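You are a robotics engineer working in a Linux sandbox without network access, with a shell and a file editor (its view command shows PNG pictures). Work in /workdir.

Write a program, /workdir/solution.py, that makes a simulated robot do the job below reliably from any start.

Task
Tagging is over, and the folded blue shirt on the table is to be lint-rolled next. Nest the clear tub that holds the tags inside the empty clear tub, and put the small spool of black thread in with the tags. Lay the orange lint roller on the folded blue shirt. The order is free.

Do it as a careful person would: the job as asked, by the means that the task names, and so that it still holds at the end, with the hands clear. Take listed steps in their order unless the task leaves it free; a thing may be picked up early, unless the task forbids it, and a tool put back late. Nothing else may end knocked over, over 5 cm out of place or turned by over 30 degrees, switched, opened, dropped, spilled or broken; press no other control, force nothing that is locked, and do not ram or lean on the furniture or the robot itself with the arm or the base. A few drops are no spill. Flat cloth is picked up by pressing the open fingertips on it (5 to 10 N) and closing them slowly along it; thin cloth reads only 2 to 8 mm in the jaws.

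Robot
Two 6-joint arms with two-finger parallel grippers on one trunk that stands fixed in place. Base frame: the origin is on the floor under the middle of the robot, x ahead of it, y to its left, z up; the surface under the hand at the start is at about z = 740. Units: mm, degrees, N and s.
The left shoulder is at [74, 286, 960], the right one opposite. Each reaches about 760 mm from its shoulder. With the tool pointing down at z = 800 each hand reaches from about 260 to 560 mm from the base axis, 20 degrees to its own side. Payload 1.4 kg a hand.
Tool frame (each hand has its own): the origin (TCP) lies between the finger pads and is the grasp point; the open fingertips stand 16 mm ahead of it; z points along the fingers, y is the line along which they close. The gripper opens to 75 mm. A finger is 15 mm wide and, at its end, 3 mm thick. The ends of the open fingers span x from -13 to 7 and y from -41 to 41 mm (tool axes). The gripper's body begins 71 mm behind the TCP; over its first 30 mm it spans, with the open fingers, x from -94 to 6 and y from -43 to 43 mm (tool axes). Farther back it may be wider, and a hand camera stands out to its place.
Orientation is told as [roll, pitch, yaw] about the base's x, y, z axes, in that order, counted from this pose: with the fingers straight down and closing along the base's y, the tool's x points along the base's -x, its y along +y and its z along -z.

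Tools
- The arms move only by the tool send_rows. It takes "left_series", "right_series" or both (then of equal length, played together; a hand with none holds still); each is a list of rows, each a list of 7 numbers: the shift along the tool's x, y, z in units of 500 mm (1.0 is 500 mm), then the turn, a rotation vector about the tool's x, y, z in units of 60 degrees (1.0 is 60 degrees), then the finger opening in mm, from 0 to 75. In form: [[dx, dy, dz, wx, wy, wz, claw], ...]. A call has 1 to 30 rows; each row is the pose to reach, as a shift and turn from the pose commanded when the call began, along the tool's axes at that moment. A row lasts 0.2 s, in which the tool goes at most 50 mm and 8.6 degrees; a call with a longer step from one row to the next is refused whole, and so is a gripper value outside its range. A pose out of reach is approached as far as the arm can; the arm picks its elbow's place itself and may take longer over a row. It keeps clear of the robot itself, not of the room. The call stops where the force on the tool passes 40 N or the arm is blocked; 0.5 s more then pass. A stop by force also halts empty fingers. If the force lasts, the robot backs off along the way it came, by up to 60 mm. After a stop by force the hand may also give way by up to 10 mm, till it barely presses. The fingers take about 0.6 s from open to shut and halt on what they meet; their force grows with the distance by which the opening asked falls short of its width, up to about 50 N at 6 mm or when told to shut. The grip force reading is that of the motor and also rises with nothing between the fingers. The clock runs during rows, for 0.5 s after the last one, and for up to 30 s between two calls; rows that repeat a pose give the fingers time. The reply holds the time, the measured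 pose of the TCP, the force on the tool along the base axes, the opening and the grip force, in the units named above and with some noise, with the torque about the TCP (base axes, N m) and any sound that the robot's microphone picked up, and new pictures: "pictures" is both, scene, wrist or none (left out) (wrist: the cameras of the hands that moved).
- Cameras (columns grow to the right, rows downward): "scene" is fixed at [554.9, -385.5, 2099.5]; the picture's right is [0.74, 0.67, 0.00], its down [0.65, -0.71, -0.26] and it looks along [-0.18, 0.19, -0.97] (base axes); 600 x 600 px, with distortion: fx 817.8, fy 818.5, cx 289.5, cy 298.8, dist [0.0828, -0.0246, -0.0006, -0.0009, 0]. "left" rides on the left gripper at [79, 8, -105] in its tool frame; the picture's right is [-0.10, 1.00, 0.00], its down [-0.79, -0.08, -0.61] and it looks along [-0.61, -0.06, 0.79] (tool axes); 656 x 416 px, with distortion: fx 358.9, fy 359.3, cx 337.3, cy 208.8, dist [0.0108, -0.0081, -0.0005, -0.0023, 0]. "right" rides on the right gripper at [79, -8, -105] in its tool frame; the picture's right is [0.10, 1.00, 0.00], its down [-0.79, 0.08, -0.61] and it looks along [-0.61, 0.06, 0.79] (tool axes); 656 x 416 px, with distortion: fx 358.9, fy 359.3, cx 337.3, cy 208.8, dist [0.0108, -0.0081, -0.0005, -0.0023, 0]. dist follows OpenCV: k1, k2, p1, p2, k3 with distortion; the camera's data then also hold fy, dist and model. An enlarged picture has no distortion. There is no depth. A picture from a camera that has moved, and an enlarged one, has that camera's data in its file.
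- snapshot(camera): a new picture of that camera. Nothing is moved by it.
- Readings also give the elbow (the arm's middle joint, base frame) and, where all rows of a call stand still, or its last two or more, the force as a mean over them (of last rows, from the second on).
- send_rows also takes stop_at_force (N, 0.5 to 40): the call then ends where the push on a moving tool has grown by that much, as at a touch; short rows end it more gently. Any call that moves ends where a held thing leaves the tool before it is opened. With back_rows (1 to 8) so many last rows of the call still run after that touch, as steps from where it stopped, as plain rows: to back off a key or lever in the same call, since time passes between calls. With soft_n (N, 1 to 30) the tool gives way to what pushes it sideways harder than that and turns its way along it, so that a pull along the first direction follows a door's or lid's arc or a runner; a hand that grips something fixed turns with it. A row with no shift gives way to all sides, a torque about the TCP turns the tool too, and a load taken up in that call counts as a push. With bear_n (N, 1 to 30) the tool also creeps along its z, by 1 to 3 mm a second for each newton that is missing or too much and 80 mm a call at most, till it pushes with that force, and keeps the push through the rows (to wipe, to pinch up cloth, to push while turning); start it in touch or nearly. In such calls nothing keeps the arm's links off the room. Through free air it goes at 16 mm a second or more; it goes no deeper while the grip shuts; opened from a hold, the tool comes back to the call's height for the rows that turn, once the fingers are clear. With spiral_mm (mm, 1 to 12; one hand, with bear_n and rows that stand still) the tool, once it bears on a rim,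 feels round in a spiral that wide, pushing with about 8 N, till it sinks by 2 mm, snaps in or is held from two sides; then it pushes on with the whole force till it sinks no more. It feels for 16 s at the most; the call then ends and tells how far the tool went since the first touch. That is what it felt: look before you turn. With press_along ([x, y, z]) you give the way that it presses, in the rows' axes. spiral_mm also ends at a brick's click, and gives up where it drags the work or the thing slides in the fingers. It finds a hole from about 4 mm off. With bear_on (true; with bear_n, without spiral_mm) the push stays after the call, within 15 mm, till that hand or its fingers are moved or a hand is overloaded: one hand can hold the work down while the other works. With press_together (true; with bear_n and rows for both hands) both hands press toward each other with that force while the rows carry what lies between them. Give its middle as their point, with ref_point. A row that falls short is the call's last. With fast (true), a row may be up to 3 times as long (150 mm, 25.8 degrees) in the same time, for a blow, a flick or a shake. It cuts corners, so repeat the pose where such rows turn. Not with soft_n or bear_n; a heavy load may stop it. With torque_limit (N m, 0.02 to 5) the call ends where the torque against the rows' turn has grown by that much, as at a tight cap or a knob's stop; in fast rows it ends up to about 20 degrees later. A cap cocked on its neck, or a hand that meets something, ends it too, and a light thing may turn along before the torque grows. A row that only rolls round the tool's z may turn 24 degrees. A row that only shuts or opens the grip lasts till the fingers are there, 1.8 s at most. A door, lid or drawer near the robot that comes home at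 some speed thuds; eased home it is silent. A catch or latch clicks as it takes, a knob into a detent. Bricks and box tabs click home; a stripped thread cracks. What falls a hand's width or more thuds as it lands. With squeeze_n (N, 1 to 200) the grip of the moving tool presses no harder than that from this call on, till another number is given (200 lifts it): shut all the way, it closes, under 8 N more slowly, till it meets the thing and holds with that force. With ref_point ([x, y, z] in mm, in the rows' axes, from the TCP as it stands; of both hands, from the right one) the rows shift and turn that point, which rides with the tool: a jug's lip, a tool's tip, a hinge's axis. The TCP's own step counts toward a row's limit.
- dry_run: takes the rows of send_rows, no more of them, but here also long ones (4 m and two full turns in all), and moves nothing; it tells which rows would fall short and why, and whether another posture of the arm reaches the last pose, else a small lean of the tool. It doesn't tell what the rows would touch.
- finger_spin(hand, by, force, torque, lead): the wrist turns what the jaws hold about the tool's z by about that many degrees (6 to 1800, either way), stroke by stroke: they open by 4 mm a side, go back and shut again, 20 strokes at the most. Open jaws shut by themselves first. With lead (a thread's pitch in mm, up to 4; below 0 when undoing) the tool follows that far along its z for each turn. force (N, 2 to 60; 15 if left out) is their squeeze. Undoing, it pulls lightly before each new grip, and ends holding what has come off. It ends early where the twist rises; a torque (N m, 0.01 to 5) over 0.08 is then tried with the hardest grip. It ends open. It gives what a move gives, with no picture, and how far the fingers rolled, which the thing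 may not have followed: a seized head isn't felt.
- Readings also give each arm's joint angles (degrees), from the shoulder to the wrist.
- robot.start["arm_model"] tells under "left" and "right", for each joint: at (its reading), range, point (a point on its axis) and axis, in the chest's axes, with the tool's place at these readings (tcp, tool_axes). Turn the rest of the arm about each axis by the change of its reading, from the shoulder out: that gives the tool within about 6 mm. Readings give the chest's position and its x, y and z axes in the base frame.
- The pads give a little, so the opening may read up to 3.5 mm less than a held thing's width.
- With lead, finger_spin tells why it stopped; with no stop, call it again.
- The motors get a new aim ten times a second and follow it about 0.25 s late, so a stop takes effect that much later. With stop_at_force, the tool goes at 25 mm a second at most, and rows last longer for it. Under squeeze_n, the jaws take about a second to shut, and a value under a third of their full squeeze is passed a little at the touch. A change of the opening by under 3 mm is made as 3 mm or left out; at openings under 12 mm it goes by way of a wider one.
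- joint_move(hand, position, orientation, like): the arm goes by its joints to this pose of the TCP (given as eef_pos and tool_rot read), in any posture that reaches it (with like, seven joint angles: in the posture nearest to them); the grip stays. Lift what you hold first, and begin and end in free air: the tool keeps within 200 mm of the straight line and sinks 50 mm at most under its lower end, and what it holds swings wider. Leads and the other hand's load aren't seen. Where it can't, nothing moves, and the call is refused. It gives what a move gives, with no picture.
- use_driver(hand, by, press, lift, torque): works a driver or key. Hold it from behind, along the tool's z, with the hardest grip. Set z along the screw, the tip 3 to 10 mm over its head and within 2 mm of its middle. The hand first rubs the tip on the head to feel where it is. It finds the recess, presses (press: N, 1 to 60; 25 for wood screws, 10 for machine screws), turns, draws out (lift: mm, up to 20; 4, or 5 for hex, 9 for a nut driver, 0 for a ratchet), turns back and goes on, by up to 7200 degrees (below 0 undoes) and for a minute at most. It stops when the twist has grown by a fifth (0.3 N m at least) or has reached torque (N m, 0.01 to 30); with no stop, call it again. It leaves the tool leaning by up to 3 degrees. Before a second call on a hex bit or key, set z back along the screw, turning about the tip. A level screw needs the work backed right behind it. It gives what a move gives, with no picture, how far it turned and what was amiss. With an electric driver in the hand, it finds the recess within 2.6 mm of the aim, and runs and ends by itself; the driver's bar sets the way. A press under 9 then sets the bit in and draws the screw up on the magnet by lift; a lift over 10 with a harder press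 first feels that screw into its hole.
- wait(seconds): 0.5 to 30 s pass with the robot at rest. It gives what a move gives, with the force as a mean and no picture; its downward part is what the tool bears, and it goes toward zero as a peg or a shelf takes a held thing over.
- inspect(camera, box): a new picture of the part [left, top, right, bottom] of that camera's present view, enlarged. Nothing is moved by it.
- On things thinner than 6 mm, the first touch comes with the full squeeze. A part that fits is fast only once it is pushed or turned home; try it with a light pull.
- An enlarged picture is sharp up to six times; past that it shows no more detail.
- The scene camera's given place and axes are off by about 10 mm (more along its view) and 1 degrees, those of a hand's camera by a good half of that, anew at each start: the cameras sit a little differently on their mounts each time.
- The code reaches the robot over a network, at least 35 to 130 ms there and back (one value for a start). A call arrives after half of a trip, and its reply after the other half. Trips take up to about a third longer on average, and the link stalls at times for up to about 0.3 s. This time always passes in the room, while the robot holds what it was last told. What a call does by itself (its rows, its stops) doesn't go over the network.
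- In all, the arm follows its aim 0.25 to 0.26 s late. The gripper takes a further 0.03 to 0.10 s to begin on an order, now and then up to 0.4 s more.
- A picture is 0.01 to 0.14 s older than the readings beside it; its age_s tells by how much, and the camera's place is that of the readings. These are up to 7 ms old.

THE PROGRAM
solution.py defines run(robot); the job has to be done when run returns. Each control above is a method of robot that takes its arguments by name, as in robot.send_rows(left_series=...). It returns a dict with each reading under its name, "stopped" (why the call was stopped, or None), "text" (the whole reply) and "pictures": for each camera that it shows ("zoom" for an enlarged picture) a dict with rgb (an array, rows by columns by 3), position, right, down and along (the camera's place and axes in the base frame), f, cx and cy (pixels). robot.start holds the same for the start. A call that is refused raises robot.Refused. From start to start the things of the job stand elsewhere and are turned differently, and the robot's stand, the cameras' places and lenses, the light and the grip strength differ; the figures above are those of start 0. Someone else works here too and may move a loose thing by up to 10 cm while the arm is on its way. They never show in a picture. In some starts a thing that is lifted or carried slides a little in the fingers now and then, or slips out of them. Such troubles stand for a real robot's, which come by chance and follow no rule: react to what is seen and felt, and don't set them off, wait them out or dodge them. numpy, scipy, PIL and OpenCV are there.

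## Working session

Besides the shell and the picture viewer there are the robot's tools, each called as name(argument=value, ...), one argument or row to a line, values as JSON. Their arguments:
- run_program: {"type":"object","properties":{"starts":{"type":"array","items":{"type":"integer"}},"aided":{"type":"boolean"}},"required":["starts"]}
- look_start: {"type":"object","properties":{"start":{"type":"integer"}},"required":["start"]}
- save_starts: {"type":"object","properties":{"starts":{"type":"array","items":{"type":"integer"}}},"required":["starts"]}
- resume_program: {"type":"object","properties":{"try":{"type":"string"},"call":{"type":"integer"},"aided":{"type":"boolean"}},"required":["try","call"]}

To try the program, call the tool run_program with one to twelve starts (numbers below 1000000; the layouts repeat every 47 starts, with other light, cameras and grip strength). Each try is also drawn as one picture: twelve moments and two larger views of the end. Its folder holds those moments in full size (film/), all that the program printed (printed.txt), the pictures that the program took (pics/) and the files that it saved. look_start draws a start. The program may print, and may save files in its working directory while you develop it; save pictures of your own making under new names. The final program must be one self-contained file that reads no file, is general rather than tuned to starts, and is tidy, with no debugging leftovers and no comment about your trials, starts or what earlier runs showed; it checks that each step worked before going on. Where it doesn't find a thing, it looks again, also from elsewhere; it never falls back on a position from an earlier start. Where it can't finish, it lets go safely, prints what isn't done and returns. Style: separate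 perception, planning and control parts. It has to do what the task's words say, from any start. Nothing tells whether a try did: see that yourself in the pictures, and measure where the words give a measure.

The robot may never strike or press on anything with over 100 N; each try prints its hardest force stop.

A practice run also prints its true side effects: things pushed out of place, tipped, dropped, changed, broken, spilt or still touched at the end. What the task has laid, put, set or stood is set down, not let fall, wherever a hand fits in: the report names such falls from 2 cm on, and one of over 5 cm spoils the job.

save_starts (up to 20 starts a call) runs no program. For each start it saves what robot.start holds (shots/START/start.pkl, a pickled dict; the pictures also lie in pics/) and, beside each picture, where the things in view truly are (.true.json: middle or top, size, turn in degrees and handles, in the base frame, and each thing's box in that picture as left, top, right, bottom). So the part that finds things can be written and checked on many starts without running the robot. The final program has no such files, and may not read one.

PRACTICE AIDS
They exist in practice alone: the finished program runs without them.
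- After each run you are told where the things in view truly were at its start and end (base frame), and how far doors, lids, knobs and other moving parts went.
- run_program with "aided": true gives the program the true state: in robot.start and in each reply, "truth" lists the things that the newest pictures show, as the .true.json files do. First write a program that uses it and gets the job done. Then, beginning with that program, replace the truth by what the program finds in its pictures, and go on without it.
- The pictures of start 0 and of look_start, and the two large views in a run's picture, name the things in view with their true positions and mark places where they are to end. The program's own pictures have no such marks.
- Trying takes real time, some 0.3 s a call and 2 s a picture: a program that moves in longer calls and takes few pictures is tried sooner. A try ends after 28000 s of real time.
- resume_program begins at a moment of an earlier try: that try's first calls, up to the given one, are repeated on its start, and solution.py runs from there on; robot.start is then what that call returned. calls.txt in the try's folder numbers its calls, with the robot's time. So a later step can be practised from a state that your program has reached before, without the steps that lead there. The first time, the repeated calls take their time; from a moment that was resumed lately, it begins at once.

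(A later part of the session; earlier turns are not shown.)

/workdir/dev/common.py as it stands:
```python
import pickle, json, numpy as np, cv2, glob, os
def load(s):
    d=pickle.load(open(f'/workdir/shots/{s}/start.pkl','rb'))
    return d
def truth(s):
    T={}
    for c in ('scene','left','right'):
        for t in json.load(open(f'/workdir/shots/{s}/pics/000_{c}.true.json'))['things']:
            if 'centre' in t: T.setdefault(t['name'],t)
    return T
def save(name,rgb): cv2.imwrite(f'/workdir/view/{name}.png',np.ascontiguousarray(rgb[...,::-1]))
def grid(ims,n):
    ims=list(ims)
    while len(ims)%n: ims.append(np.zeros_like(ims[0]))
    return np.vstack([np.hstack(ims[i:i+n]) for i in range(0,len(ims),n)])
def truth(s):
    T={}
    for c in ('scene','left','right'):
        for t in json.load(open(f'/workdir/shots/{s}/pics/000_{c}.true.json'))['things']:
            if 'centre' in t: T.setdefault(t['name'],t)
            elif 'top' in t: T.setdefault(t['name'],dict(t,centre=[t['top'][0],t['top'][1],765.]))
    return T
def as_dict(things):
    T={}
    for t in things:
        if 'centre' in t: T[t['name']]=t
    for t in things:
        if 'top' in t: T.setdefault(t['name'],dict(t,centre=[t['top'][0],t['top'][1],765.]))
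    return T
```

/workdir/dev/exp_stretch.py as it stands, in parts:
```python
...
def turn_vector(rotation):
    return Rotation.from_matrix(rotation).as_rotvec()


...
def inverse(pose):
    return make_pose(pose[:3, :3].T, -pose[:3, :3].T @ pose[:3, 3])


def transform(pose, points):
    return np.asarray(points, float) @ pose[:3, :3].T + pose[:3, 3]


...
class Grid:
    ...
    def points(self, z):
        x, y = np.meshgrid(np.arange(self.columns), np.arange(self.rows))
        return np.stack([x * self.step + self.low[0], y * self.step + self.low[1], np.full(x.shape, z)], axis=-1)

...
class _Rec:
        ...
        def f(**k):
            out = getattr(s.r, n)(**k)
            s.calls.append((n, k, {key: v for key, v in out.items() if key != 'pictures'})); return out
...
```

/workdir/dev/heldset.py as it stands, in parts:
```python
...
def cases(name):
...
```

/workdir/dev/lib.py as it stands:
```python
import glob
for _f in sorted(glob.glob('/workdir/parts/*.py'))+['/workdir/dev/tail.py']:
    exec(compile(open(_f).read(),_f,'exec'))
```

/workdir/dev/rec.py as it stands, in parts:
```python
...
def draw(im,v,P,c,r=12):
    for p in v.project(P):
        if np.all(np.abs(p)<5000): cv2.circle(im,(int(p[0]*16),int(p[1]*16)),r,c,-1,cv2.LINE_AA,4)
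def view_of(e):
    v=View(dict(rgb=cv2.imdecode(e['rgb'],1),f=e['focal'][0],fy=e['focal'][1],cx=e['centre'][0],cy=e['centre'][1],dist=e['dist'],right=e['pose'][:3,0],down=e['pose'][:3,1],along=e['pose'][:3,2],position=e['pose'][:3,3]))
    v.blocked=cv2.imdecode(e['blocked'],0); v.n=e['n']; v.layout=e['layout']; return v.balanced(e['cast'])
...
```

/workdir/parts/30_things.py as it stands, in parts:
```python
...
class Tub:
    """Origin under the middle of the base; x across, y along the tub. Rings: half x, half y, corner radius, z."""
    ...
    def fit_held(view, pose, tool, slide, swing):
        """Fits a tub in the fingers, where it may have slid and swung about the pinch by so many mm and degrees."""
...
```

```bash
cd /workdir; sed -n '/^class Tub/,/^class Spool/p' parts/30_things.py; cat runs/029_start152/log.txt | head -80
```

```text
class Tub:
    """Origin under the middle of the base; x across, y along the tub. Rings: half x, half y, corner radius, z."""

    FLANGE_OUT, FLANGE_IN = (62.5, 89.5, 30.9, 51.0), (58.1, 85.2, 26.2, 49.5)
    LEDGE_OUT, LEDGE_IN = (59.7, 86.8, 28.2, 36.6), (54.1, 81.2, 22.3, 35.0)
    BASE = (45.5, 72.5, 14.0, 1.0)
    HEIGHT, NESTED_RISE, TAGS_Z = 51.0, 16.0, 8.0
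    PLAY = 0.15, 0.1, 0.15, 0.5, 0.5, 0.15      # how freely it shifts along and turns about the axes of the tool
    PROFILE = (0.0, 0.5, 4.0, 5.5, 9.0, 17.5), (0.0, 51.0, 51.0, 36.0, 35.0, 1.5)      # way in from the rim, height
    UNDERSIDE = np.vstack([rounded_outline(*ring, 110)[0]
                           for ring in (*np.linspace(BASE, LEDGE_IN, 6), LEDGE_OUT, FLANGE_OUT)]) - UP
    RIM = (FLANGE_OUT, True), (FLANGE_IN, False), (LEDGE_OUT, True), (LEDGE_IN, False)     # and if paler inside
    EDGES = Edges.join([ring_edges(ring, 71, pale_inside) for ring, pale_inside in RIM])
    DENSE_EDGES = Edges.join([ring_edges(ring, 400, pale_inside) for ring, pale_inside in RIM])

    @staticmethod
    def shape(_):
        return Tub.EDGES

    @staticmethod
    def sight(eye, points):
        """For rays from the eye through the points: the layers of plastic on each, and whether it may meet the tags."""
        slope_x, slope_y = ((points[..., axis] - eye[..., axis]) / (points[..., 2] - eye[..., 2]) for axis in (0, 1))

        def inside(ring, z):
            x, y = eye[..., 0] + slope_x * (z - eye[..., 2]), eye[..., 1] + slope_y * (z - eye[..., 2])
            return 0.5 - 0.5 * np.tanh(rounded_distance(x, y, *ring[:3]) / 1.1)

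        rings = (Tub.FLANGE_OUT, Tub.FLANGE_IN, Tub.LEDGE_OUT, Tub.LEDGE_IN, Tub.BASE)
        flange, mouth, ledge, throat, base = (inside(ring, ring[3]) for ring in rings)
        layers = flange - mouth + ledge - throat + 0.3 * np.maximum(np.maximum(mouth, throat), base)
        return layers, np.maximum(base, inside(Tub.BASE, 24.0)) > 0.15

    @staticmethod
    def cuts(count):
        """Rows of points across the rim, from inside to outside."""
        rim, outward = rounded_outline(*Tub.FLANGE_OUT, count)
        return rim[:, None] + np.arange(-24.0, 20.1, 1.2)[:, None] * outward[:, None]

    @staticmethod
    def rim_agreement(view, image, poses, cuts, sights, lag):
        """How each cut across the rim of a tub at each pose bears out the sights along it, and whether it counts.

        What is compared is the change of whiteness over `lag` samples; a cut counts if it shows against the wood.
        """
        layers, tags = zip(*sights)
        pixels = view.project(placed(poses, cuts.reshape(-1, 3))).reshape(len(poses), *cuts.shape[:2], 2)
        usable, whiteness = view.sees(pixels) & (sum(tags) == 0), sample(image, pixels)
        seen, expected = (changes(values, usable, lag) for values in (whiteness, 1 - 0.5 ** sum(layers)))
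        power = np.sum(expected ** 2, axis=-1)
        agreement = np.sum(seen * expected, axis=-1) / np.sqrt((np.sum(seen ** 2, axis=-1) + 0.02) * (power + 0.01))
        return agreement, (power > 0.3) & (whiteness[..., -1] < WOOD_WHITENESS)

    @staticmethod
    def best_match(poses, agreement, counts):
        best = np.argmax(np.sum(np.maximum(agreement, 0.0) ** 2, axis=1))
        return Fit(poses[best], agreement[best, counts[best]].sum() / max(counts[best].sum(), 12), counts[best].mean())

    @staticmethod
    def match(view, pose, span, rises=(0.0,)):
        """The level pose near the given one at which tubs, stacked at these rises, best explain the picture."""
        image, cuts, fit = blur(view.whiteness(), 0.7), Tub.cuts(48), Fit(pose)
        for shifts, turns, lag in ((level_shifts(span, 2.5), yaw_turns(2, 2), 4),
                                   (level_shifts(3.0, 1.0), yaw_turns(3, 1), 3),
                                   (level_shifts(1.0, 0.5), yaw_turns(0.5, 0.5), 3)):
            poses, eye = poses_around(fit.pose, shifts, turns), eye_in(fit.pose, view)
            sights = [Tub.sight(eye - rise * UP, cuts - rise * UP) for rise in rises]
            fit = Tub.best_match(poses, *Tub.rim_agreement(view, image, poses, cuts, sights, lag))
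        return fit

    @staticmethod
    def rested(uppers, lowers):
        """Each upper tub, raised or sunk till it just touches the table or the lower tub."""
        x, y, z = np.moveaxis(placed(np.linalg.inv(lowers) @ uppers, Tub.UNDERSIDE), -1, 0)
        tops = np.interp(-rounded_distance(x, y, *Tub.FLANGE_OUT[:3]), *Tub.PROFILE)
        poses = uppers.copy()
        poses[:, 2, 3] += (tops - z).max(axis=1)
        return poses

    @staticmethod
    def pair_sights(view, uppers, lowers, cuts):
        """For the upper and then the lower tubs: their poses, and the sights of both along their cuts."""
        for poses in (uppers, lowers):
            upper, (layers, _) = (
                Tub.sight(placed(frames, view.pose[None, :3, 3])[:, None].astype(np.float32),
                          placed(frames @ poses, cuts.reshape(-1, 3)).reshape(-1, *cuts.shape).astype(np.float32))
                for frames in np.linalg.inv([uppers, lowers]))
            yield poses, (upper, (layers, False))

    @staticmethod
    def pair_misfit(view, image, uppers, lowers):
        """How badly pairs of tubs explain the whiteness; each tub is credited only with its own part of it."""
        cuts, total = Tub.cuts(24), 0.0
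        for index, (poses, sights) in enumerate(Tub.pair_sights(view, uppers, lowers, cuts)):
            pixels = view.project(placed(poses, cuts.reshape(-1, 3))).reshape(len(poses), *cuts.shape[:2], 2)
            usable, layers = view.sees(pixels) & ~sights[0][1], sights[0][0] + sights[1][0]
            whiteness = 1 - 0.5 ** layers
            profiles = sample(image, pixels) / 0.7, whiteness, whiteness * sights[index][0] / (layers + 0.01)
            seen, expected, own = (changes(values, usable, 4) for values in profiles)
            total += np.sum(own * (expected - 2 * np.clip(seen, -0.7, 0.7)), axis=2).mean(axis=1)
        return total

    @staticmethod
    def fit_pair(view, guesses, lower, span):
        """Fits two tubs at once: one on the table near `lower`, and one with tags resting at any slant near a guess."""
        image, rim = blur(view.whiteness(), 0.7), flat_pose(0.0, 0.0, 0.0, Tub.HEIGHT)

        def pairs(steps, guess):
            uppers, lowers = (stepped(np.tile(pose @ rim, (steps.shape[1], 1, 1)), step.T) @ inverse(rim)
                              for pose, step in ((guess, steps[:6]), (lower, ON_TABLE @ steps[6:])))
            uppers = Tub.rested(uppers, lowers)
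            uppers[:, 2, 3] += steps[2]
            return uppers, lowers

        def search(guess, seed):
            found = differential_evolution(lambda steps: Tub.pair_misfit(view, image, *pairs(steps, guess)),
                                           np.stack([-spans, spans], axis=1), strategy="randtobest1bin", maxiter=200,
                                           tol=0.003, mutation=(0.4, 0.9), recombination=0.9, seed=seed, polish=False,
                                           updating="deferred", vectorized=True)
            return found.fun, pairs(found.x[:, None], guess)

        spans = np.array([span, span, 4.0, *rad([0.8, 0.8, 0.6]) * span, 0.45 * span, 0.45 * span, rad(0.3) * span])
        best = min((search(guess, seed) for guess in guesses for seed in range(2)), key=lambda found: found[0])[1]
        return [Tub.best_match(poses, *Tub.rim_agreement(view, image, poses, Tub.cuts(48), sights, 3))
                for poses, sights in Tub.pair_sights(view, *best, Tub.cuts(48))]

    @staticmethod
    def is_askew(pose):
        return tilt_of(pose) > rad(0.1)

    @staticmethod
    def fit_held(view, pose, tool, slide, swing):
        """Fits a tub in the fingers, where it may have slid and swung about the pinch by so many mm and degrees."""
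        image, pinch = view.blueness(), drawn_back(tool, -10.0)
        in_pinch, step = inverse(pinch) @ pose, np.zeros(6)
        rough = lattice((slide, 2), (0, 1), (slide, 2), (swing, 1.5), (0.7 * swing, 1.5), (0, 1))
        for offsets, blur_px in ((rough, 3.0), (lattice((1, 1), (1, 1), (1, 1), (1, 0.5), (1, 0.5), (2, 1)), 2.0)):
            edges = evenly_seen(view, Tub.DENSE_EDGES.moved(in_pinch), pinch @ stepped(np.eye(4), step), 150)
            steps = step + np.hstack([offsets[:, :3], rad(offsets[:, 3:])])
            poses = pinch @ stepped(np.tile(np.eye(4), (len(steps), 1, 1)), steps)
            slides, swings = np.linalg.norm(steps.reshape(-1, 2, 3), axis=2).T
            doubts = 0.06 * np.tanh((slides / 5.5) ** 2) + 0.1 * np.tanh(swings / rad(8))
            best = np.argmax(edge_evidence(view, image, edges, poses, blur_px, 0.12) - doubts)
            step = steps[best]
        freedom = np.kron(np.eye(2), tool[:3, :3]) * Tub.PLAY
        fit = fit_edges(view, blur(image, 0.7), lambda _: edges, poses[best], freedom, (2.0, 1.5, 1.5))
        return Fit(fit.pose @ in_pinch, fit.share, fit.in_view)

    @staticmethod
    def fit(view, pose, span):
        """Fits a tub that stands on the table or, if the pose is that high, in the other tub."""
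        return Tub.match(view, pose, span, (0.0, -Tub.NESTED_RISE) if pose[2, 3] > TABLE_Z + 8.0 else (0.0,))

    @staticmethod
    def seeming_height(view, pose):
        """The height at which a single tub near this pose stands by its size in the picture, or None."""
        rough = Tub.match(view, pose, 12.0)
        if rough.share < 0.5 or rough.in_view < 0.35:
            return None
        sight = view.pose[:3, 3] - raised(rough.pose, Tub.HEIGHT)[:3, 3]
        fits = [Tub.match(view, shifted(rough.pose, rise * sight / sight[2]), 2.5) for rise in np.arange(-48, 49, 6.0)]
        best = max(fits, key=lambda fit: fit.share)
        exact = fit_edges(view, blur(view.whiteness(), 0.7), Tub.shape, best.pose, UPRIGHT, (2.0, 1.5, 1.5))
        note("height", best.pose[:3, 3], best.share, best.in_view, exact.pose[2, 3], exact.share)
        return exact.pose[2, 3] if best.share > 0.88 else None

    @staticmethod
    def places(view, grid):
        """The likeliest poses of tubs on the table."""
        def band(outer, inner):
            def kernel(x, y):
                off = np.abs(rounded_distance(x, y, *((np.array(outer) + inner)[:3] / 2)))
                return contrast(np.exp(-(off / 2.5) ** 2), np.exp(-(off / 8.0) ** 2))
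            return kernel

        layers = [level_layer(view, view.whiteness(), grid, TABLE_Z + z, -0.75, -0.15) for z in (50.0, 36.0)]
        kernels = [band(Tub.FLANGE_OUT, Tub.FLANGE_IN), band(Tub.LEDGE_OUT, Tub.LEDGE_IN)]
        places = match_shape(layers, kernels, grid, 115, rad(np.arange(0, 180, 4.0)), 5, 60)
        return [flat_pose(*place) for place in places]

    @staticmethod
    def dark_share(view, pose):
        """How much of the tub's floor is covered by black tags."""
        pixels = view.project(transform(pose, lattice((36, 2), (62, 2), (0, 1)) + Tub.TAGS_Z * UP))
        colours = sample(view.log_rgb, pixels)[view.sees(pixels)]
        return float(np.mean((colours[:, 0] < 4.45) & (colours[:, 2] - colours[:, 0] > -0.2))) if len(colours) else 0.0

    @staticmethod
    def body():
        return np.vstack([rounded_outline(*ring, 36)[0] for ring in (Tub.FLANGE_OUT, Tub.LEDGE_OUT, Tub.BASE)])


class Spool:
@11 height [400.0 172.5 740.0] 0.96 0.90 737.8 0.87
@11 height [370.7 -178.1 728.0] 0.95 0.71 728.9 0.72
@11 platform [5.2 8.8] 0.25 0.77 1.00 59
@11 tubs (((empty tub) [399.0 175.0] 0.96 0.92) ((tag tub) [371.5 -178.0] 0.95 0.71) ((empty tub tag tub) [372.0 -178.0] 0.88 0.69) ((empty tub) [246.0 -684.5] 0.93 0.25))
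@11 spool (([334.4 -310.0 761.2] True 1.07) ([383.5 -230.9 769.2] True 0.48) ([381.9 -144.8 762.0] False 0.48))
@11 roller ([634.7 -225.7] 0.90 0.29)
@11 look left 0.86 [-4.6 -8.6 4.2] 2.65 left 0.19 1
@11 look right 0.81 [-1.8 1.6 2.3] 5.6 left 0.29 1
@11 layout {empty tub: [394.5 164.5 740.0], tag tub: [365.5 -188.4 740.0], spool: [327.8 -320.2 761.2], roller: [628.5 -237.2 740.0], shirt: [461.6 -520.7]} (False False False)
@11 plan spool right Move False 0.00 28.0 tilt 0.00 [331.4 -310.0 767.2] [371.5 -178.0 769.2] (843.0 844.0 844.0)
@15 look right 0.78 [-0.5 -2.8 0.6] 0.33 left 1.26 2
@15 confirm spool [1.2 1.8 0.0] 0.00 0.90 1.00
@15 sight 69.2 [0.2 0.0 -0.5]
@19 look right 0.71 [0.2 -1.0 0.4] 0.35 left 0.59 3
@19 confirm spool [0.0 -0.3 0.0] 0.05 0.87 1.00
@19 sight 63.8 [-0.0 -0.0 0.0]
@21   move [-1.0 -0.1 0.4] 0.62
@22   move [-0.8 -0.6 -1.1] 0.21
@23 gap 24.8 (-2.90 -0.80 2.10)
@24 gap 24.8 (1.30 0.50 -1.50)
@26 look right 0.58 [-0.1 0.3 -2.3] 0.70 left 1.66 3
@27 gap 24.8 (-3.8 -1.70 -0.20)
@27 lookout [-30.0 0.0 12.0]
@31 look right 0.92 [1.2 -3.2 1.0] 0.31 left 1.84 3
@31 confirm tag tub [-0.1 3.0 0.0] 0.50 0.94 0.69
@31 sight 63.7 [-0.1 -0.0 0.1]
@32 gap 24.8 (-1.20 -0.30 1.30)
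@33   move [-1.3 -0.6 -0.8] 0.49
@34 down [-1.8 0.1 -1.5] 25.0 (0.50 0.50 2.70)
@47 tubs (((empty tub) [399.0 175.0] 0.95 0.92) ((tag tub) [371.5 -177.0] 0.95 0.69) ((empty tub tag tub) [372.0 -177.0] 0.88 0.71) ((empty tub) [246.0 -683.5] 0.93 0.25))
@47 spool (([371.9 -176.6 769.2] True 1.07) ([370.5 -176.7 762.0] True 1.01) ([383.6 -229.9 769.2] True 0.48))
@47 roller ([634.5 -225.7] 0.91 0.29)
@47 layout {empty tub: [394.5 164.5 740.0], tag tub: [365.5 -187.4 740.0], spool: [365.9 -187.0 769.2], roller: [628.3 -237.3 740.0], shirt: [461.6 -520.6]} (True False False)
@47 plan tag tub right Nesting False 1.49 5.5 tilt 27.1 [312.3 -186.6 789.6] [399.0 175.0 760.5] (821.0 828.0 866.0 866.0 866.0 866.0)
@51 look right 0.84 [-0.8 -3.2 -0.7] 0.79 left 0.50 4
@51 confirm empty tub [-0.1 -1.1 0.0] 1.00 0.96 0.62
@51 sight 41.4 [0.4 0.5 -0.5]
@51 plan tag tub right Nesting False 1.50 5.5 tilt 27.1 [312.3 -186.6 789.6] [399.1 175.5 760.5] (821.0 828.0 866.0 866.0 866.0 866.0)
@55 look right 0.00 [0.0 0.0 0.0] 0.00 left 0.00 5
@55 confirm tag tub [-3.2 2.4 0.0] 0.00 0.91 0.38
@55 sight 41.7 [0.1 0.6 -0.6]
@59 look right 0.00 [0.0 0.0 0.0] 0.00 left 0.00 6
@59 confirm tag tub [-3.0 -0.1 0.0] 0.50 0.93 0.35
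@59 sight 35.6 [-0.2 -0.8 0.6]
@61   move [-1.4 -1.1 -1.3] 0.55
@62   move [-1.5 0.0 -1.5] 0.47
@63   move [0.5 1.1 0.9] 0.15
@64 gap 5.2 (0.70 0.20 -0.30)
@65 gap 4.2 (0.10 1.40 -2.40)
@67 look right None [0.0 0.0 0.0] 0.00 left 0.00 6
@67 held [-0.0 -1.1 6.4] [-2.0 -0.1 -0.7] 0.37 0.97
@68 gap 4.2 (-3.2 -8.9 -0.40)
@68 lookout [90.0 -120.0 12.0]
@72 look right None [0.0 0.0 0.0] 0.00 left 0.00 6
@72 held [-1.7 -2.1 1.2] [-1.9 -3.2 -0.8] 0.45 0.97
@72 confirm empty tub [-7.6 11.5 0.0] 3.5 0.06 0.31
@72 tubs (((empty tub) [417.6 343.0] 0.80 0.29))
@73 look scene
@73 confirm empty tub [9.1 9.9 0.0] 1.50 0.24 0.38
@73 tubs (((empty tub) [417.1 328.5] 0.92 0.48) ((empty tub) [244.1 316.5] 0.84 0.29))
@74 gap 4.2 (2.40 2.20 -0.40)
@75 look scene
@75 confirm empty tub [-0.1 12.8 0.0] 1.00 0.01 0.73
@75 tubs (((empty tub) [417.6 335.0] 0.97 0.48) ((empty tub) [244.1 317.0] 0.84 0.29) ((empty tub) [244.1 222.0] 0.85 0.29))
@76 gap 4.2 (0.20 -1.40 2.40)
@77   move [0.4 -0.5 -0.4] 0.35
@78 down [11.0 4.9 6.5] 4.4 (-2.40 -1.10 10.4)
@79 down [10.3 5.8 5.5] 4.4 (-5.7 -1.40 15.8)
@83 TROUBLE the empty tub isn't seen where it was
@92 tubs (((empty tub) [418.0 336.0] 0.96 0.83) ((tag tub) [370.5 -179.5] 0.96 0.69) ((empty tub tag tub) [371.0 -179.5] 0.89 0.69) ((empty tub) [246.0 -683.5] 0.93 0.25))
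@92 spool (([389.6 -176.9 769.2] True 0.91) ([388.2 -176.9 762.0] True 0.87) ([337.2 -231.4 762.0] False 0.43))
@92 roller ([634.7 -225.7] 0.90 0.29)
@92 layout {empty tub: [414.2 325.4 740.0], tag tub: [364.5 -189.9 740.0], spool: [383.5 -187.3 769.2], roller: [628.4 -237.2 740.0], shirt: [461.6 -520.6]} (True False False)
@92 plan tag tub left Nesting False 3.1 5.5 tilt 20.5 [309.4 -169.9 789.8] [418.0 336.0 760.5] (821.0 822.0 822.0 822.0 864.0 866.0 866.0 866.0 866.0)
@96 look left 0.91 [-0.2 4.3 4.0] 0.25 left 1.38 2
@96 confirm empty tub [-0.5 -0.0 0.0] 0.00 0.97 0.69
@96 sight 46.0 [0.0 -0.1 -0.1]
@96 plan tag tub left Nesting False 2.94 5.5 tilt 20.5 [309.4 -169.9 789.8] [418.5 336.1 760.5] (821.0 822.0 822.0 822.0 864.0 866.0 866.0 866.0 866.0)
@100 look left 0.94 [1.0 0.4 -5.3] 0.63 left 0.78 3
@100 confirm tag tub [0.0 0.5 0.0] 0.50 0.96 0.50
```

```bash
cd /workdir; cat dev/rec.py; cat dev/t93.py; cat dev/t90.py; cat dev/heldset.py; cat parts/25_fit.py
```

```text
import sys,time; sys.path.insert(0,'/workdir/dev')
from common import *
from lib import *
np.set_printoptions(precision=1,suppress=True,linewidth=200)
def draw(im,v,P,c,r=12):
    for p in v.project(P):
        if np.all(np.abs(p)<5000): cv2.circle(im,(int(p[0]*16),int(p[1]*16)),r,c,-1,cv2.LINE_AA,4)
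def view_of(e):
    v=View(dict(rgb=cv2.imdecode(e['rgb'],1),f=e['focal'][0],fy=e['focal'][1],cx=e['centre'][0],cy=e['centre'][1],dist=e['dist'],right=e['pose'][:3,0],down=e['pose'][:3,1],along=e['pose'][:3,2],position=e['pose'][:3,3]))
    v.blocked=cv2.imdecode(e['blocked'],0); v.n=e['n']; v.layout=e['layout']; return v.balanced(e['cast'])
def rec(name): return pickle.load(open(f'/workdir/runs/{name}/rec.pkl','rb'))
def crop(v,P,half,size=440,im=None):
    c=v.project(P); s=size/(2*half*float(v.pixels_per_mm(P)))
    return cv2.warpAffine(v.rgb if im is None else im,np.array([[s,0,size/2-s*c[0]],[0,s,size/2-s*c[1]]]),(size,size),flags=cv2.INTER_CUBIC)
from rec import *
ims=[]
st,calls,LOG=rec('029_start152')
for e in LOG:
    if e['kind']=='layout': L=e['layout']
    if e['kind']=='look' and e['n'] in (55,59,67,72):
        v=view_of(e); im=v.rgb.copy()
        if e['n']<60: draw(im,v,transform(L['tag tub'],Tub.DENSE_EDGES.points[:400:4]),(255,0,0),18)
        cv2.putText(im,'%d'%(e['n']),(10,25),0,.6,(255,255,255),2); ims.append(im)
save('a',grid(ims,2))
# near-planned fit against the tracked free fit
from rec import *
from multiprocessing import Pool
R=pickle.load(open('held.pkl','rb')); G=[]
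for c in R:
    if c['first']: G.append([])
    G[-1].append(c)
def txt(c,f,tool):
    ch=inverse(c['grasp'])@inverse(f.pose)@tool
    return '%.0f,%.0f|%.0f,%.0f/%.0f'%(*np.degrees(turn_vector(ch[:3,:3]))[:2],ch[0,3],ch[2,3],100*f.share)
def one(g):
    rng=np.random.default_rng(1)
    grasp=g[0]['grasp']; s=g[0]['name'].replace('_start',':')+' %.0f '%g[0]['tilt']
    for c in g:
        v=view_of(c['e']); tool=c['tool']@stepped(np.eye(4),np.r_[rng.normal(0,.7,3),rng.normal(0,.004,3)])
        n=Tub.fit_held(v,tool@inverse(c['grasp']),tool,4,3); f=Tub.fit_held(v,tool@inverse(grasp),tool,6,27)
        b=f if f.share>n.share+.1 else n
        grasp=inverse(b.pose)@tool
        s+='[%s %s%s] '%(txt(c,n,tool),'>>' if b is f else '',txt(c,f,tool) if gap_between(f.pose,n.pose)[0]>2.5 or b is f else '')
    return s
if __name__=='__main__': print('\n'.join(Pool(2).map(one,[g for g in G if len(g)>1],1)))
# builds held.pkl: recorded held-tub views with the tool's pose and the planned grasp
from rec import *
import glob,re
def cases(name):
    st,calls,LOG=rec(name); lines=open(f'/workdir/runs/{name}/log.txt').read().split('\n'); out=[]
    byn={}
    for e in LOG:
        if e['kind']=='look': byn[e['n']]=e
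    lays={e['n']:e['layout'] for e in LOG if e['kind']=='layout'}
    told={h:inverse(View(st['pictures'][h]).read_pose)@read_tool_pose(st,h) for h in HANDS}; shifts={h:[] for h in HANDS}; last=None; grasp=None; hand=None
    for l in lines:
        m=re.match(r'@(\d+) layout',l)
        if m: L=lays[int(m.group(1))]
        m=re.match(r'@(\d+) look (left|right) .* (\d)$',l)
        if m and int(m.group(1))>11:
            n,h=int(m.group(1)),m.group(2); e=byn[n]; prev,last=last,e
            if calls[n-2][2][h+'_finger_gap']>74.5 and len(shifts[h])<7:
                v=view_of(e); v.pose=e['read_pose']; v.blocked[:]=0; f=find_open_fingers(v,v.pose@told[h])
                if f.share>.75: shifts[h].append((inverse(v.pose)@f.pose)[:3,3]-told[h][:3,3])
        m=re.match(r'@(\d+) plan tag tub (\w+) Nesting.* tilt ([\d.]+)',l)
        if m: hand=m.group(2); tilt=float(m.group(3)); grasp=None
        m=re.match(r'@(\d+) held \[(.*)\] \[(.*)\] ([\d.]+) ([\d.]+)',l)
        if m:
            mount=shifted(told[hand],np.median(shifts[hand],axis=0) if shifts[hand] else 0.)
            first=grasp is None
            if first:
                t=inverse(L['tag tub'])@drawn_back(prev['pose']@mount,-60.)
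                grasp=min((g.tool for g in tub_grasps(L['tag tub'])),key=lambda g:gap_between(g,t)[0]+100*gap_between(g,t)[1])
            e=byn[int(m.group(1))]
            out.append(dict(name=name,n=e['n'],tilt=tilt,e=e,tool=e['pose']@mount,grasp=grasp,first=first,r=np.array(m.group(3).split(),float),share=float(m.group(4))))
    return out
if __name__=='__main__':
    R=[]
    for f in sorted(glob.glob('/workdir/runs/0[2-9]*/rec.pkl')):
        R+=cases(f.split('/')[-2])
    pickle.dump(R,open('held.pkl','wb')); print(len(R))

# ======================================================================================
# Perception: fitting the edges of a known shape
# ======================================================================================

@dataclass
class Edges:
    """Points on a thing's edges, each with the edge's direction and the way to its paler side."""
    points: np.ndarray
    along: np.ndarray
    paler: np.ndarray

    @staticmethod
    def join(parts):
        return Edges(*(np.concatenate([getattr(part, name) for part in parts])
                       for name in ("points", "along", "paler")))

    def part(self, index):
        return Edges(self.points[index], self.along[index], self.paler[index])

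    def moved(self, pose):
        return Edges(transform(pose, self.points), self.along @ pose[:3, :3].T, self.paler @ pose[:3, :3].T)


@dataclass
class Fit:
    pose: np.ndarray
    share: float = 0.0      # of the edge points in view, the share that lies on an edge of the picture
    in_view: float = 0.0    # the share of the edge points that is in view


ON_TABLE = np.eye(6)[:, [0, 1, 5]]
UPRIGHT = np.eye(6)[:, [0, 1, 2, 5]]
FREE = np.eye(6)


def rounded_outline(half_x, half_y, radius, z, count):
    """Evenly spaced points of a rounded rectangle, with their outward normals."""
    core = np.array([half_x - radius, half_y - radius])
    angles = np.concatenate([np.linspace(k, k + 1, 24) for k in range(4)]) * np.pi / 2
    corners = np.repeat(core * [[1, 1], [-1, 1], [-1, -1], [1, -1]], 24, axis=0)
    path = corners + radius * np.stack([np.cos(angles), np.sin(angles)], axis=1)
    path, angles = np.vstack([path, path[:1]]), np.append(angles, 2 * np.pi)
    length = np.concatenate([[0.0], np.cumsum(np.linalg.norm(np.diff(path, axis=0), axis=1) + 1e-9)])
    at = (np.arange(count) + 0.5) / count * length[-1]
    angles = np.interp(at, length, angles)
    points = np.stack([np.interp(at, length, path[:, 0]), np.interp(at, length, path[:, 1]), np.full(count, z)], axis=1)
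    return points, np.stack([np.cos(angles), np.sin(angles), np.zeros(count)], axis=1)


def ring_edges(ring, count, pale_inside):
    points, outward = rounded_outline(*ring, count)
    return Edges(points, np.cross(UP, outward), -outward if pale_inside else outward)


def project_edges(view, edges, pose):
    """Pixels of the edge points, and their normals in the picture, pointing to the paler side."""
    pixels = view.project(transform(pose, edges.points))
    along = unit(view.project(transform(pose, edges.points + edges.along)) - pixels)
    paler = view.project(transform(pose, edges.points + edges.paler)) - pixels
    normals = np.stack([-along[:, 1], along[:, 0]], axis=1)
    return pixels, normals * np.sign(np.sum(normals * paler, axis=1))[:, None]


def evenly_seen(view, edges, pose, count):
    """So many of the edge points, spread evenly over the edges' length in the picture."""
    at, ahead = (view.project(transform(pose, points)) for points in (edges.points, edges.points + edges.along))
    lengths = np.cumsum(np.linalg.norm(ahead - at, axis=1) * view.sees(at))
    return edges.part(np.searchsorted(lengths, (np.arange(count) + 0.5) / count * lengths[-1]))


def find_edges(view, image, edges, pose, reach_mm, least):
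    """For each edge point, how far along its normal the picture grows paler, and how sharply."""
    pixels, normals = project_edges(view, edges, pose)
    scale = view.pixels_per_mm(transform(pose, edges.points))
    reach = np.maximum(reach_mm * scale, 2.0)
    offsets = reach[:, None] * np.linspace(-1, 1, 21)
    sideways = np.stack([-normals[:, 1], normals[:, 0]], axis=1)[:, None]
    spots = pixels[:, None] + offsets[..., None] * normals[:, None]
    half = np.clip(0.6 * scale, 1.0, 2.0)[:, None, None] * normals[:, None]
    rise = np.mean([sample(image, spots + side * sideways + half) - sample(image, spots + side * sideways - half)
                    for side in (-2.0, 0.0, 2.0)], axis=0)
    peaks = (rise[:, 1:-1] >= rise[:, :-2]) & (rise[:, 1:-1] > rise[:, 2:])
    liking = np.where(peaks, np.minimum(rise[:, 1:-1], 4 * least), 0.0) * (1 - 0.6 * np.linspace(-0.9, 0.9, 19) ** 2)
    index, best = np.arange(len(pixels)), 1 + np.argmax(liking, axis=1)
    before, at, after = (rise[index, best + k] for k in (-1, 0, 1))
    between = np.clip(0.5 * (after - before) / np.maximum(2 * at - before - after, 1e-6), -0.5, 0.5)
    visible = view.sees(pixels, 4) & view.sees(spots[:, 0]) & view.sees(spots[:, -1])
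    found = visible & (liking.max(axis=1) > 0) & (at > least)
    return pixels, normals, offsets[index, best] + between * reach / 10, reach, visible, found


def fit_edges(view, image, shape, pose, freedom=ON_TABLE, reaches=(4.0, 3.0, 2.0, 1.5, 1.5), least=0.05):
    """Moves the pose till the edges of `shape(pose)` lie on the image's.

    The columns of `freedom` are the steps that it may take; the shorter one is, the more it is held back.
    """
    steps = freedom.T * [1.0, 1.0, 1.0, 0.01, 0.01, 0.01]
    total = np.zeros(len(steps))
    for reach_mm in reaches:
        edges = shape(pose)
        pixels, normals, offsets, reach, _, found = find_edges(view, image, edges, pose, reach_mm, least)
        if found.sum() < 12:
            return Fit(pose)
        motions = [view.project(transform(stepped(pose, step), edges.points)) - pixels for step in steps]
        slopes = np.sum(np.array(motions) * normals, axis=2).T[found]
        change, weight = np.zeros(len(steps)), np.ones(len(slopes))
        for _ in range(4):
            weighted = slopes * weight[:, None]
            change = np.linalg.solve(weighted.T @ slopes + 0.05 * np.eye(len(steps)),
                                     weighted.T @ offsets[found] - 0.05 * total)
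            weight = 1 / (1 + ((offsets[found] - slopes @ change) / (0.25 * reach[found])) ** 2) ** 1.5
        pose, total = stepped(pose, change @ steps), total + change
    _, _, offsets, reach, visible, found = find_edges(view, image, shape(pose), pose, 1.5, least)
    close = found & (np.abs(offsets) < 0.6 * reach)
    return Fit(pose, close.sum() / max(visible.sum(), 1), visible.mean())


def edge_evidence(view, image, edges, poses, blur_px, cap):
    """For many poses at once: the mean capped rise of the image across the edges."""
    smooth = blur(image, blur_px)
    rises = np.dstack(np.gradient(smooth)[::-1]) * (2.5 * blur_px)
    scores = []
    for chunk in np.array_split(np.asarray(poses), max(1, len(poses) * len(edges.points) // 150000)):
        local = inverse(view.pose) @ chunk
        at, ahead, paler = (view.pixels(points @ local[:, :3, :3].transpose(0, 2, 1) + local[:, None, :3, 3])
                            for points in (edges.points, edges.points + edges.along, edges.points + edges.paler))
        normals = unit((ahead - at)[..., ::-1] * [-1, 1])
        normals *= np.sign(np.sum(normals * (paler - at), axis=-1, keepdims=True))
        rise = np.clip(np.sum(sample(rises, at) * normals, axis=-1) / cap, -0.5, 1.0)
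        visible = view.sees(at)
        scores.append((rise * visible).sum(axis=1) / np.maximum(visible.sum(axis=1), 0.3 * len(edges.points)))
    return np.concatenate(scores)


def poses_around(pose, shifts, turns=((0.0, 0.0, 0.0),)):
    """The pose with every combination of the given shifts and turns about its own origin."""
    shifts = np.asarray(shifts, float)
    poses = np.tile(np.eye(4), (len(turns), len(shifts), 1, 1))
    poses[:, :, :3, :3] = (turn(np.asarray(turns, float)) @ pose[:3, :3])[:, None]
    poses[:, :, :3, 3] = pose[:3, 3] + shifts
    return poses.reshape(-1, 4, 4)


def lattice(*axes):
    """All points of a lattice; each axis is given as (half range, step)."""
    values = [np.arange(-int(half / step), int(half / step) + 1) * step for half, step in axes]
    return np.array(list(itertools.product(*values)), float)
```

```bash
cd /workdir; cat parts/50_plan.py
```

```text
# ======================================================================================
# Planning: room for the hand
# ======================================================================================

@dataclass
class Block:
    """A prism on a rounded rectangle (half x, half y, corner radius); with a `wall` it is hollow."""
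    pose: np.ndarray
    outline: tuple
    height: float
    wall: float = np.inf

    def distances(self, points):
        """How far the points lie beside the block, and how far above its top."""
        local = transform(inverse(self.pose), points)
        beside = rounded_distance(local[..., 0], local[..., 1], *self.outline)
        return np.maximum(beside, -beside - self.wall), local[..., 2] - self.height


def clearance(points, blocks):
    return min((np.maximum(*block.distances(points)).min() for block in blocks), default=np.inf)


def tub_blocks(pose):
    return [Block(pose, Tub.FLANGE_OUT[:3], Tub.HEIGHT, 12.0)]


def spool_blocks(pose):
    radius, top = (Spool.RADIUS, Spool.HALF) if Spool.stands(pose) else (24.0, Spool.RADIUS)
    return [Block(make_pose(position=pose[:3, 3]), (radius,) * 3, top)]


def roller_blocks(pose):
    parts = ((23.0, (47.0, 59.0, 20.0), 47.0), (110.0, (40.0, 15.0, 2.0), 47.0), (171.0, (22.0, 15.0, 8.0), 30.0))
    return [Block(pose @ flat_pose(x, 0.0, 0.0, 0.0), outline, height) for x, outline, height in parts]


def platform_blocks(base):
    return [Block(base @ flat_pose(*Platform.MIDDLE, 0.0, 0.0), (*Platform.HALF, 1.0), Platform.TOP)]


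BLOCKS = {"tag tub": tub_blocks, "empty tub": tub_blocks, "spool": spool_blocks, "roller": roller_blocks}


def blocks_of(layout, names):
    return [block for name in names if name in layout and name in BLOCKS for block in BLOCKS[name](layout[name])]


def cargo_of(layout, name):
    """The things that go along when this one is moved."""
    return {"spool"} if name == "tag tub" and "spool" in layout and spool_is_with_tags(layout) else set()


HAND_BULK = np.vstack([lattice((50, 25), (43, 21.5), (15, 15)) + [-44, 0, -86],
                       lattice((50, 50), (52, 52), (20, 20)) + [-44, 0, -145],
                       lattice((14, 14), (22, 22), (15, 15)) + [79, 0, -105],
                       lattice((12, 12), (15, 15), (0, 1)) + [38, 0, -96]])


def finger_points(opening):
    return np.vstack([line for side in (-1, 1) for line in finger_lines(opening, side)])


def stand_off(tools):
    """Where the hand takes its last look before a grasp, and where it goes back to after letting go."""
    return drawn_back(tools, 60.0)


# ======================================================================================
# Planning: how each thing is held and where it may go
# ======================================================================================

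@dataclass
class Grasp:
    tool: np.ndarray        # the tool's pose in the thing's own frame
    width: float            # of what lies between the pads
    cost: float = 0.0
    slack: float = 9.0      # a wider gap than this allows means that the fingers have caught something else

    def opening(self):
        return self.width + 24.0

    def holds_at(self, gap):
        return gap > max(1.2, self.width - 9.0)


def tool_pose(position, yaw=0.0, tilt=0.0, lean=0.0, pad=(0.0, 0.0)):
    """A tool pose with the pads' point (x, z) at `position`; `lean` turns about the closing line, `tilt` slants it."""
    rotation = turn([0.0, 0.0, yaw]) @ FINGERS_DOWN @ turn([tilt, 0.0, 0.0]) @ turn([0.0, lean, 0.0])
    return make_pose(rotation, position - rotation @ [pad[0], 0.0, pad[1]])


def lowest_pad_point(lean):
    return FINGER_PAD[np.argmax(FINGER_PAD @ [-np.sin(lean), np.cos(lean)])]


LEANS = rad(np.arange(-40, 41, 8))


def tub_grasps(pose):
    """One wall is pinched across its flange and its ledge, which keeps the tub from swinging in the fingers.

    What lies in a leaning tub has slid to its low end, so a pinch toward the high end costs more.
    """
    slant, depth, grasps = rad(13), 19.0, []
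    long_walls = [(side, along, 60.3, 58.0, abs(along) / 15) for side in (-90, 90) for along in (0, -15, 15, -30, 30)]
    short_walls = [(side, 0, 87.3, 31.0, 3.0) for side in (0, 180)]
    for (side, along, out, straight, cost), way, lean in itertools.product(long_walls + short_walls, (1, -1), LEANS):
        tips = np.array([along, out - depth * np.sin(slant), Tub.HEIGHT - depth * np.cos(slant)])
        tool = tool_pose(tips, (1 - way) * np.pi / 2, way * slant, lean, lowest_pad_point(lean))
        fingers = transform(tool, finger_points(0.0))
        if np.abs(fingers[fingers[:, 2] < Tub.HEIGHT + 4.0, 0]).max() < straight:
            wall = flat_pose(0.0, 0.0, rad(side), 0.0)
            uphill = max(along * (pose @ wall)[2, 0], 0.0)
            grasps.append(Grasp(wall @ tool, 5.5, cost + (lean / rad(20)) ** 2 + uphill, 2.5))
    return grasps


def spool_grasps(pose):
    if Spool.stands(pose):
        return [Grasp(tool_pose(5.0 * UP, yaw, 0.0, lean, (-3.0, 1.0)), 2 * Spool.RADIUS, (lean / rad(25)) ** 2)
                for yaw, lean in itertools.product(rad(np.arange(0, 360, 15)), LEANS)]
    from_table = inverse(Spool.lying(0.0, 0.0, 0.0, 0.0))
    return [Grasp(from_table @ tool_pose(4.0 * UP, quarter * np.pi / 2, 0.0, lean, lowest_pad_point(lean)),
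                  2 * (Spool.HALF if quarter % 2 else Spool.RADIUS), (lean / rad(20)) ** 2 + 2.0 * (quarter % 2))
            for quarter, lean in itertools.product(range(4), LEANS)]


def roller_grasps(_):
    """By the handle if the arm reaches it, else by the fork's band; never by the sticky roll."""
    grasps, yaws = [], (0.0, np.pi)
    for x, yaw, tilt, lean, depth in itertools.product((94.0, 104.0, 114.0, 124.0), yaws, rad(np.arange(-55, 56, 11)),
                                                       rad(np.arange(-48, 49, 12)), (8.0, 0.0)):
        cost = (tilt / rad(35)) ** 2 + (lean / rad(30)) ** 2 + (x - 94.0) / 20 + (8.0 - depth) / 8
        grasp = Grasp(tool_pose(Roller.on_axis(x, 0.0), yaw, tilt, lean, (-4.0, -depth)), 26.0, cost)
        fingers = transform(grasp.tool, finger_points(grasp.width))
        if fingers[fingers[:, 2] < 50.0, 0].min() > Roller.NECK:
            grasps.append(grasp)
    for index, side, yaw, lean in itertools.product((3, 4, 5, 6), (1, -1), yaws, rad(np.arange(-48, 49, 8))):
        before, at, after = Roller.FORK[index - 1:index + 2] * [1, side]
        tool = tool_pose([*at, 23.0], yaw + np.arctan2(*(after - before)[::-1]), 0.0, lean, lowest_pad_point(lean))
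        grasp = Grasp(tool, 5.0, 5.0 + (lean / rad(30)) ** 2)
        fingers = transform(tool, finger_points(grasp.opening()))
        if np.hypot(fingers[:, 0], fingers[:, 2] - Roller.RADIUS).min() > Roller.RADIUS + 4.0:
            grasps.append(grasp)
    return grasps


GRASPS = {"tag tub": tub_grasps, "empty tub": tub_grasps, "spool": spool_grasps, "roller": roller_grasps}


def resting_pose(name, pose):
    """The thing's pose when it rests at the origin in the way it does now."""
    if name != "spool":
        return np.eye(4)
    return Spool.standing(0.0, 0.0, 0.0) if Spool.stands(pose) else Spool.lying(0.0, 0.0, 0.0, 0.0)


def spool_goals(layout):
    rest = resting_pose("spool", layout["spool"])
    return [(layout["tag tub"] @ flat_pose(x, y, yaw, Tub.TAGS_Z) @ rest, (x / 10) ** 2 + (y / 20) ** 2)
            for x, y, _ in lattice((14, 14), (36, 18), (0, 1)) for yaw in rad(np.arange(0, 360, 15))]


def tub_goals(layout):
    """Just above the seat, where the outer fingertip comes to the lower tub's rim."""
    return [(layout["empty tub"] @ flat_pose(0.0, 0.0, yaw, Tub.NESTED_RISE + 4.5), 0.0) for yaw in (0.0, np.pi)]


def roller_goals(layout):
    shirt, goals = layout["shirt"], []
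    for (x, y, _), yaw in itertools.product(lattice((30, 10), (30, 10), (0, 1)), rad(np.arange(0, 360, 10))):
        pose = flat_pose(*(shirt.middle() + [x, y]), yaw, Shirt.TOP) @ flat_pose(-Roller.MIDDLE, 0.0, 0.0, 0.0)
        depth = shirt.depth_of(transform(pose, Roller.FEET)).min()
        if depth > 12.0:
            goals.append((pose, (max(40.0 - depth, 0.0) / 10) ** 2 + (np.hypot(x, y) / 20) ** 2))
    return goals


def table_goals(name, pose, target, is_bare):
    """Places on the bare table, between the thing and its target, to rest it for another grasp."""
    middle, rest, goals = 0.6 * pose[:2, 3] + 0.4 * target, resting_pose(name, pose), []
    for (x, y, _), yaw in itertools.product(lattice((160, 40), (160, 40), (0, 1)), rad(np.arange(0, 360, 30))):
        goal = flat_pose(*(middle + [x, y]), yaw) @ rest
        if is_bare(transform(goal, BODIES[name])).all():
            goals.append((goal, (np.hypot(x, y) / 80) ** 2))
    return goals


def nearby_goals(name, home, platform, is_bare):
    """Places clear of the platform that the thing can be slid to; if at all possible it stays near its home."""
    goals = []
    for x, y, degrees in lattice((88, 4), (88, 4), (25, 12.5)):
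        goal = stepped(home, np.array([x, y, 0.0, 0.0, 0.0, rad(degrees)]))
        body = transform(goal, BODIES[name])
        if 9.0 < (room := clearance(body, platform)) < 35.0 and is_bare(body).mean() > 0.8:
            shift = np.hypot(x, y)
            goals.append((goal, shift / 40 + max(shift - 43.5, 0.0) + (max(24.0 - room, 0.0) / 6) ** 2))
    return goals


# ======================================================================================
# Planning: moving a thing
# ======================================================================================

@dataclass
class Plan:
    hand: str
    grasp: Grasp
    goal: np.ndarray        # the thing's pose when set down
    path: list              # the tool's poses from above the start to above the goal


class Planner:
    """Chooses hand, grasp, goal and path for one thing among the others.

    `least_margin` is how far the arm stays from its limits; `room` scales the gaps that the hand keeps at a grasp.
    """

    PLATFORM_ROOM = 5.0

    def __init__(self, calibration, layout, name, target, least_margin=3.0, room=1.0):
        self.calibration, self.name, self.least_margin, self.room = calibration, name, least_margin, room
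        cargo = cargo_of(layout, name)
        self.cargo, self.target = blocks_of(layout, cargo), blocks_of(layout, [target])
        self.others = blocks_of(layout, set(layout) - {name, target} - cargo)
        self.platform = platform_blocks(calibration.base())

    def is_caught(self, pose):
        """Whether the thing, lying there, is too near the platform to be lifted."""
        return clearance(transform(pose, BODIES[self.name]), self.platform) < self.PLATFORM_ROOM

    def _reach_cost(self, hand, tools):
        """Grows toward the arm's limits; infinite where the tool can't come to these poses and leave them."""
        lifted = tools.copy()
        lifted[..., 2, 3] += 75.0 if self.target else 52.0
        margin = self.calibration.margin(hand, [tools, lifted, stand_off(tools)]).min(axis=0)
        return np.where(margin > self.least_margin, (np.maximum(18.0 - margin, 0.0) / 8) ** 2, np.inf)

    def _hand_fits(self, grasp, thing, cargo=()):
        """Whether the open hand can come straight to its grasp of the thing and touch nothing on the way."""
        tool = thing @ grasp.tool
        tools = np.linspace(tool, stand_off(tool), 4)
        fingers, bulk = placed(tools, finger_points(grasp.opening())), placed(tools, HAND_BULK)
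        gaps = ((fingers[..., 2].min() - TABLE_Z, 3.0), (bulk[..., 2].min() - TABLE_Z, 18.0),
                (clearance(bulk, BLOCKS[self.name](thing) + self.target + self.others), 14.0),
                (clearance(fingers, self.others + self.platform), 9.0),
                (clearance(fingers, [*self.target, *cargo]), 3.5))
        return all(gap > least * self.room for gap, least in gaps) and clearance(bulk, self.platform) > 19.0

    def hover(self, hand, tool):
        """A pose over the tool's stand-off that is high enough to swing to, or None."""
        near = stand_off(tool)
        lowest = transform(near, np.vstack([HAND_BULK, finger_points(WIDE_OPEN)]))[:, 2].min()
        inward = unit(np.append(self.calibration.kinematics[hand].base - near[:2, 3], 0.0))
        poses = np.array([shifted(near, max(TABLE_Z + 120.0 - lowest, 20.0) * UP + distance * inward)
                          for distance in (0.0, 25.0, 50.0, 80.0, -30.0)])
        margins = self.calibration.margin(hand, poses)
        return poses[np.argmax(np.minimum(margins, 15.0))] if margins.max() > self.least_margin else None

    def _lifts(self, points):
        """For the points of hand and load at each step of a way: how high it takes to clear what lies near.

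        The roller goes higher than the rest, as its roll may droop.
        """
        floor = TABLE_Z + (52.0 if self.name == "roller" else 32.0)
        lifts = np.maximum(floor - points[..., 2].min(axis=1), np.linspace(0.0, 25.0, len(points)))
        for blocks, berth in ((self.others, 35.0), (self.target, 90.0)):
            for beside, above in (block.distances(points) for block in blocks):
                lifts = np.maximum(lifts, np.where(beside < berth, 25.0 - above, 0.0).max(axis=1))
        return maximum_filter1d(lifts, 3, mode="nearest")

    def _keeps_off_platform(self, tools, grasp):
        """Whether hand and load have room on this way; the load may come no nearer than it is at either end."""
        rooms = [clearance(load, self.platform) for load in placed(tools @ inverse(grasp.tool), BODIES[self.name])]
        return (min(rooms) > min(20.0, rooms[0], rooms[-1]) - 1.5
                and clearance(placed(tools, HAND_BULK), self.platform) > 19.0)

    def _path(self, hand, grasp, start, goal):
        """Tool poses that carry the thing no higher than it takes, in a bow round the platform if need be; or None."""
        for bow in (0.0, 50.0, 100.0):
            things = np.array([start] + legs(start, goal, 22.0, rad(6.0)))
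            things[:, 0, 3] += bow * np.sin(np.linspace(0.0, np.pi, len(things)))
            tools = things @ grasp.tool
            lifts = self._lifts(np.concatenate([placed(things, BODIES[self.name]), placed(tools, HAND_BULK),
                                                placed(tools, finger_points(grasp.width))], axis=1))
            if lifts is None:
                break
            tools[:, 2, 3] += lifts
            if self._keeps_off_platform(tools, grasp):
                steady = np.abs(np.diff(self.calibration.kinematics[hand].solve(tools)[0], axis=0)).max() < rad(40)
                in_reach = self.calibration.margin(hand, tools).min() > self.least_margin - 1.0
                return list(tools) if steady and in_reach else None
        return None

    def lookout(self, hand, grasp, tool, view, camera, points):
        """A way from the tool's pose, up and aside, to where its camera sees most of the points past the load."""
        def merit(shift):
            seen = view.sees(view.project(points, shifted(camera, shift)))
            return seen.mean() - np.linalg.norm(shift[:2]) / 700.0

        load, above = np.vstack([HAND_BULK, transform(inverse(grasp.tool), BODIES[self.name])]), raised(tool, 12.0)
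        for shift in sorted(lattice((150, 30), (150, 30), (0, 1)) + 12.0 * UP, key=merit, reverse=True):
            way = np.linspace(above, shifted(tool, shift), 5)
            if (self.calibration.margin(hand, way).min() > self.least_margin and self._keeps_off_platform(way, grasp)
                    and clearance(placed(way, load), self.others) > 20.0
                    and clearance(transform(way[-1], load), self.platform) > 20.0):
                return [above, way[-1]] if shift[:2].any() else []
        return []

    def _goal_costs(self, hand, grasp, start, goals):
        poses, costs = np.array([pose for pose, _ in goals]), np.array([cost for _, cost in goals])
        return self._reach_cost(hand, poses @ grasp.tool) + costs + (angles_to(poses, start) / rad(120)) ** 2

    def free(self, goals):
        """Those goals at which the thing keeps off the others and the platform."""
        return [(pose, cost) for pose, cost in goals
                if clearance(transform(pose, BODIES[self.name]), self.others) > 10.0 and not self.is_caught(pose)]

    def delivery(self, hand, grasp, start, goals):
        """The best plan that brings the thing, held by this grasp, to one of the goals; or None."""
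        costs = self._goal_costs(hand, grasp, start, goals) if goals else np.zeros(0)
        for index in np.argsort(costs)[:min(25, np.isfinite(costs).sum())]:
            goal = goals[index][0]
            path = self._hand_fits(grasp, goal) and self._path(hand, grasp, start, goal)
            if path and self.hover(hand, goal @ grasp.tool) is not None:
                return Plan(hand, grasp, goal, path)
        return None

    def plans(self, start, goals, most=np.inf):
        """Ways to bring the thing from where it rests to one of the goals, the best first, up to the `most` cost."""
        grasps, goals = GRASPS[self.name](start), self.free(goals)
        options, tools = [], start @ np.array([grasp.tool for grasp in grasps])
        for hand in HANDS if goals else ():
            costs = self._reach_cost(hand, tools) + [grasp.cost for grasp in grasps]
            likely = np.argsort(costs)[:np.isfinite(costs).sum()]
            fitting = (index for index in likely if self._hand_fits(grasps[index], start, self.cargo))
            for index in itertools.islice(fitting, 200):
                options.append((costs[index] + self._goal_costs(hand, grasps[index], start, goals).min(), hand, index))
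        for cost, hand, index in sorted(options):
            if cost < most and self.hover(hand, tools[index]) is not None:
                plan = self.delivery(hand, grasps[index], start, goals)
                if plan:
                    plan.cost = cost  # dev
                    yield plan


class SlidePlanner(Planner):
    """Plans ways on which the thing stays on the table."""

    def _lifts(self, points):
        return np.full(len(points), -1.0) if clearance(points, self.others) > 4.0 else None
```

```bash
cd /workdir; cat > dev/t94.py <<'E'
from rec import *
import heldset
R=heldset.cases('029_start152'); ims=[]
for c in R[:2]:
    v=view_of(c['e']); tool=c['tool']
    for sl,sw in ((4,3),(6,27),(8,45)):
        t=time.time(); f=Tub.fit_held(v,tool@inverse(c['grasp']),tool,sl,sw)
        ch=inverse(c['grasp'])@inverse(f.pose)@tool
        print(c['n'],sl,sw,ch[:3,3],np.degrees(turn_vector(ch[:3,:3])),round(f.share,2),time.time()-t)
        im=v.rgb.copy(); draw(im,v,transform(f.pose,Tub.DENSE_EDGES.points[::4]),(255,0,0),14); ims.append(im)
save('a',grid(ims,3))
E
cd dev; python3 t94.py; nproc
```

```text
67 4 3 [-0.  -0.8  4.4] [-2.9  0.3 -1.6] 0.38 0.13705706596374512
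67 6 27 [-1.9  3.9 -4.9] [14.1 -2.5  0. ] 0.5 1.7025208473205566
67 8 45 [ 5.2 -4.2  6.3] [-39.8  23.9  -1.4] 0.46 6.972697734832764
72 4 3 [ 2.8 -1.6  3.4] [-2.2 -1.6 -0.8] 0.41 0.13135027885437012
72 6 27 [-2.6  2.8 -3.2] [15.5 -2.5  0.2] 0.46 1.6487672328948975
72 8 45 [-2.6  2.8 -3.2] [15.5 -2.5  0.2] 0.46 6.712505102157593
2
```

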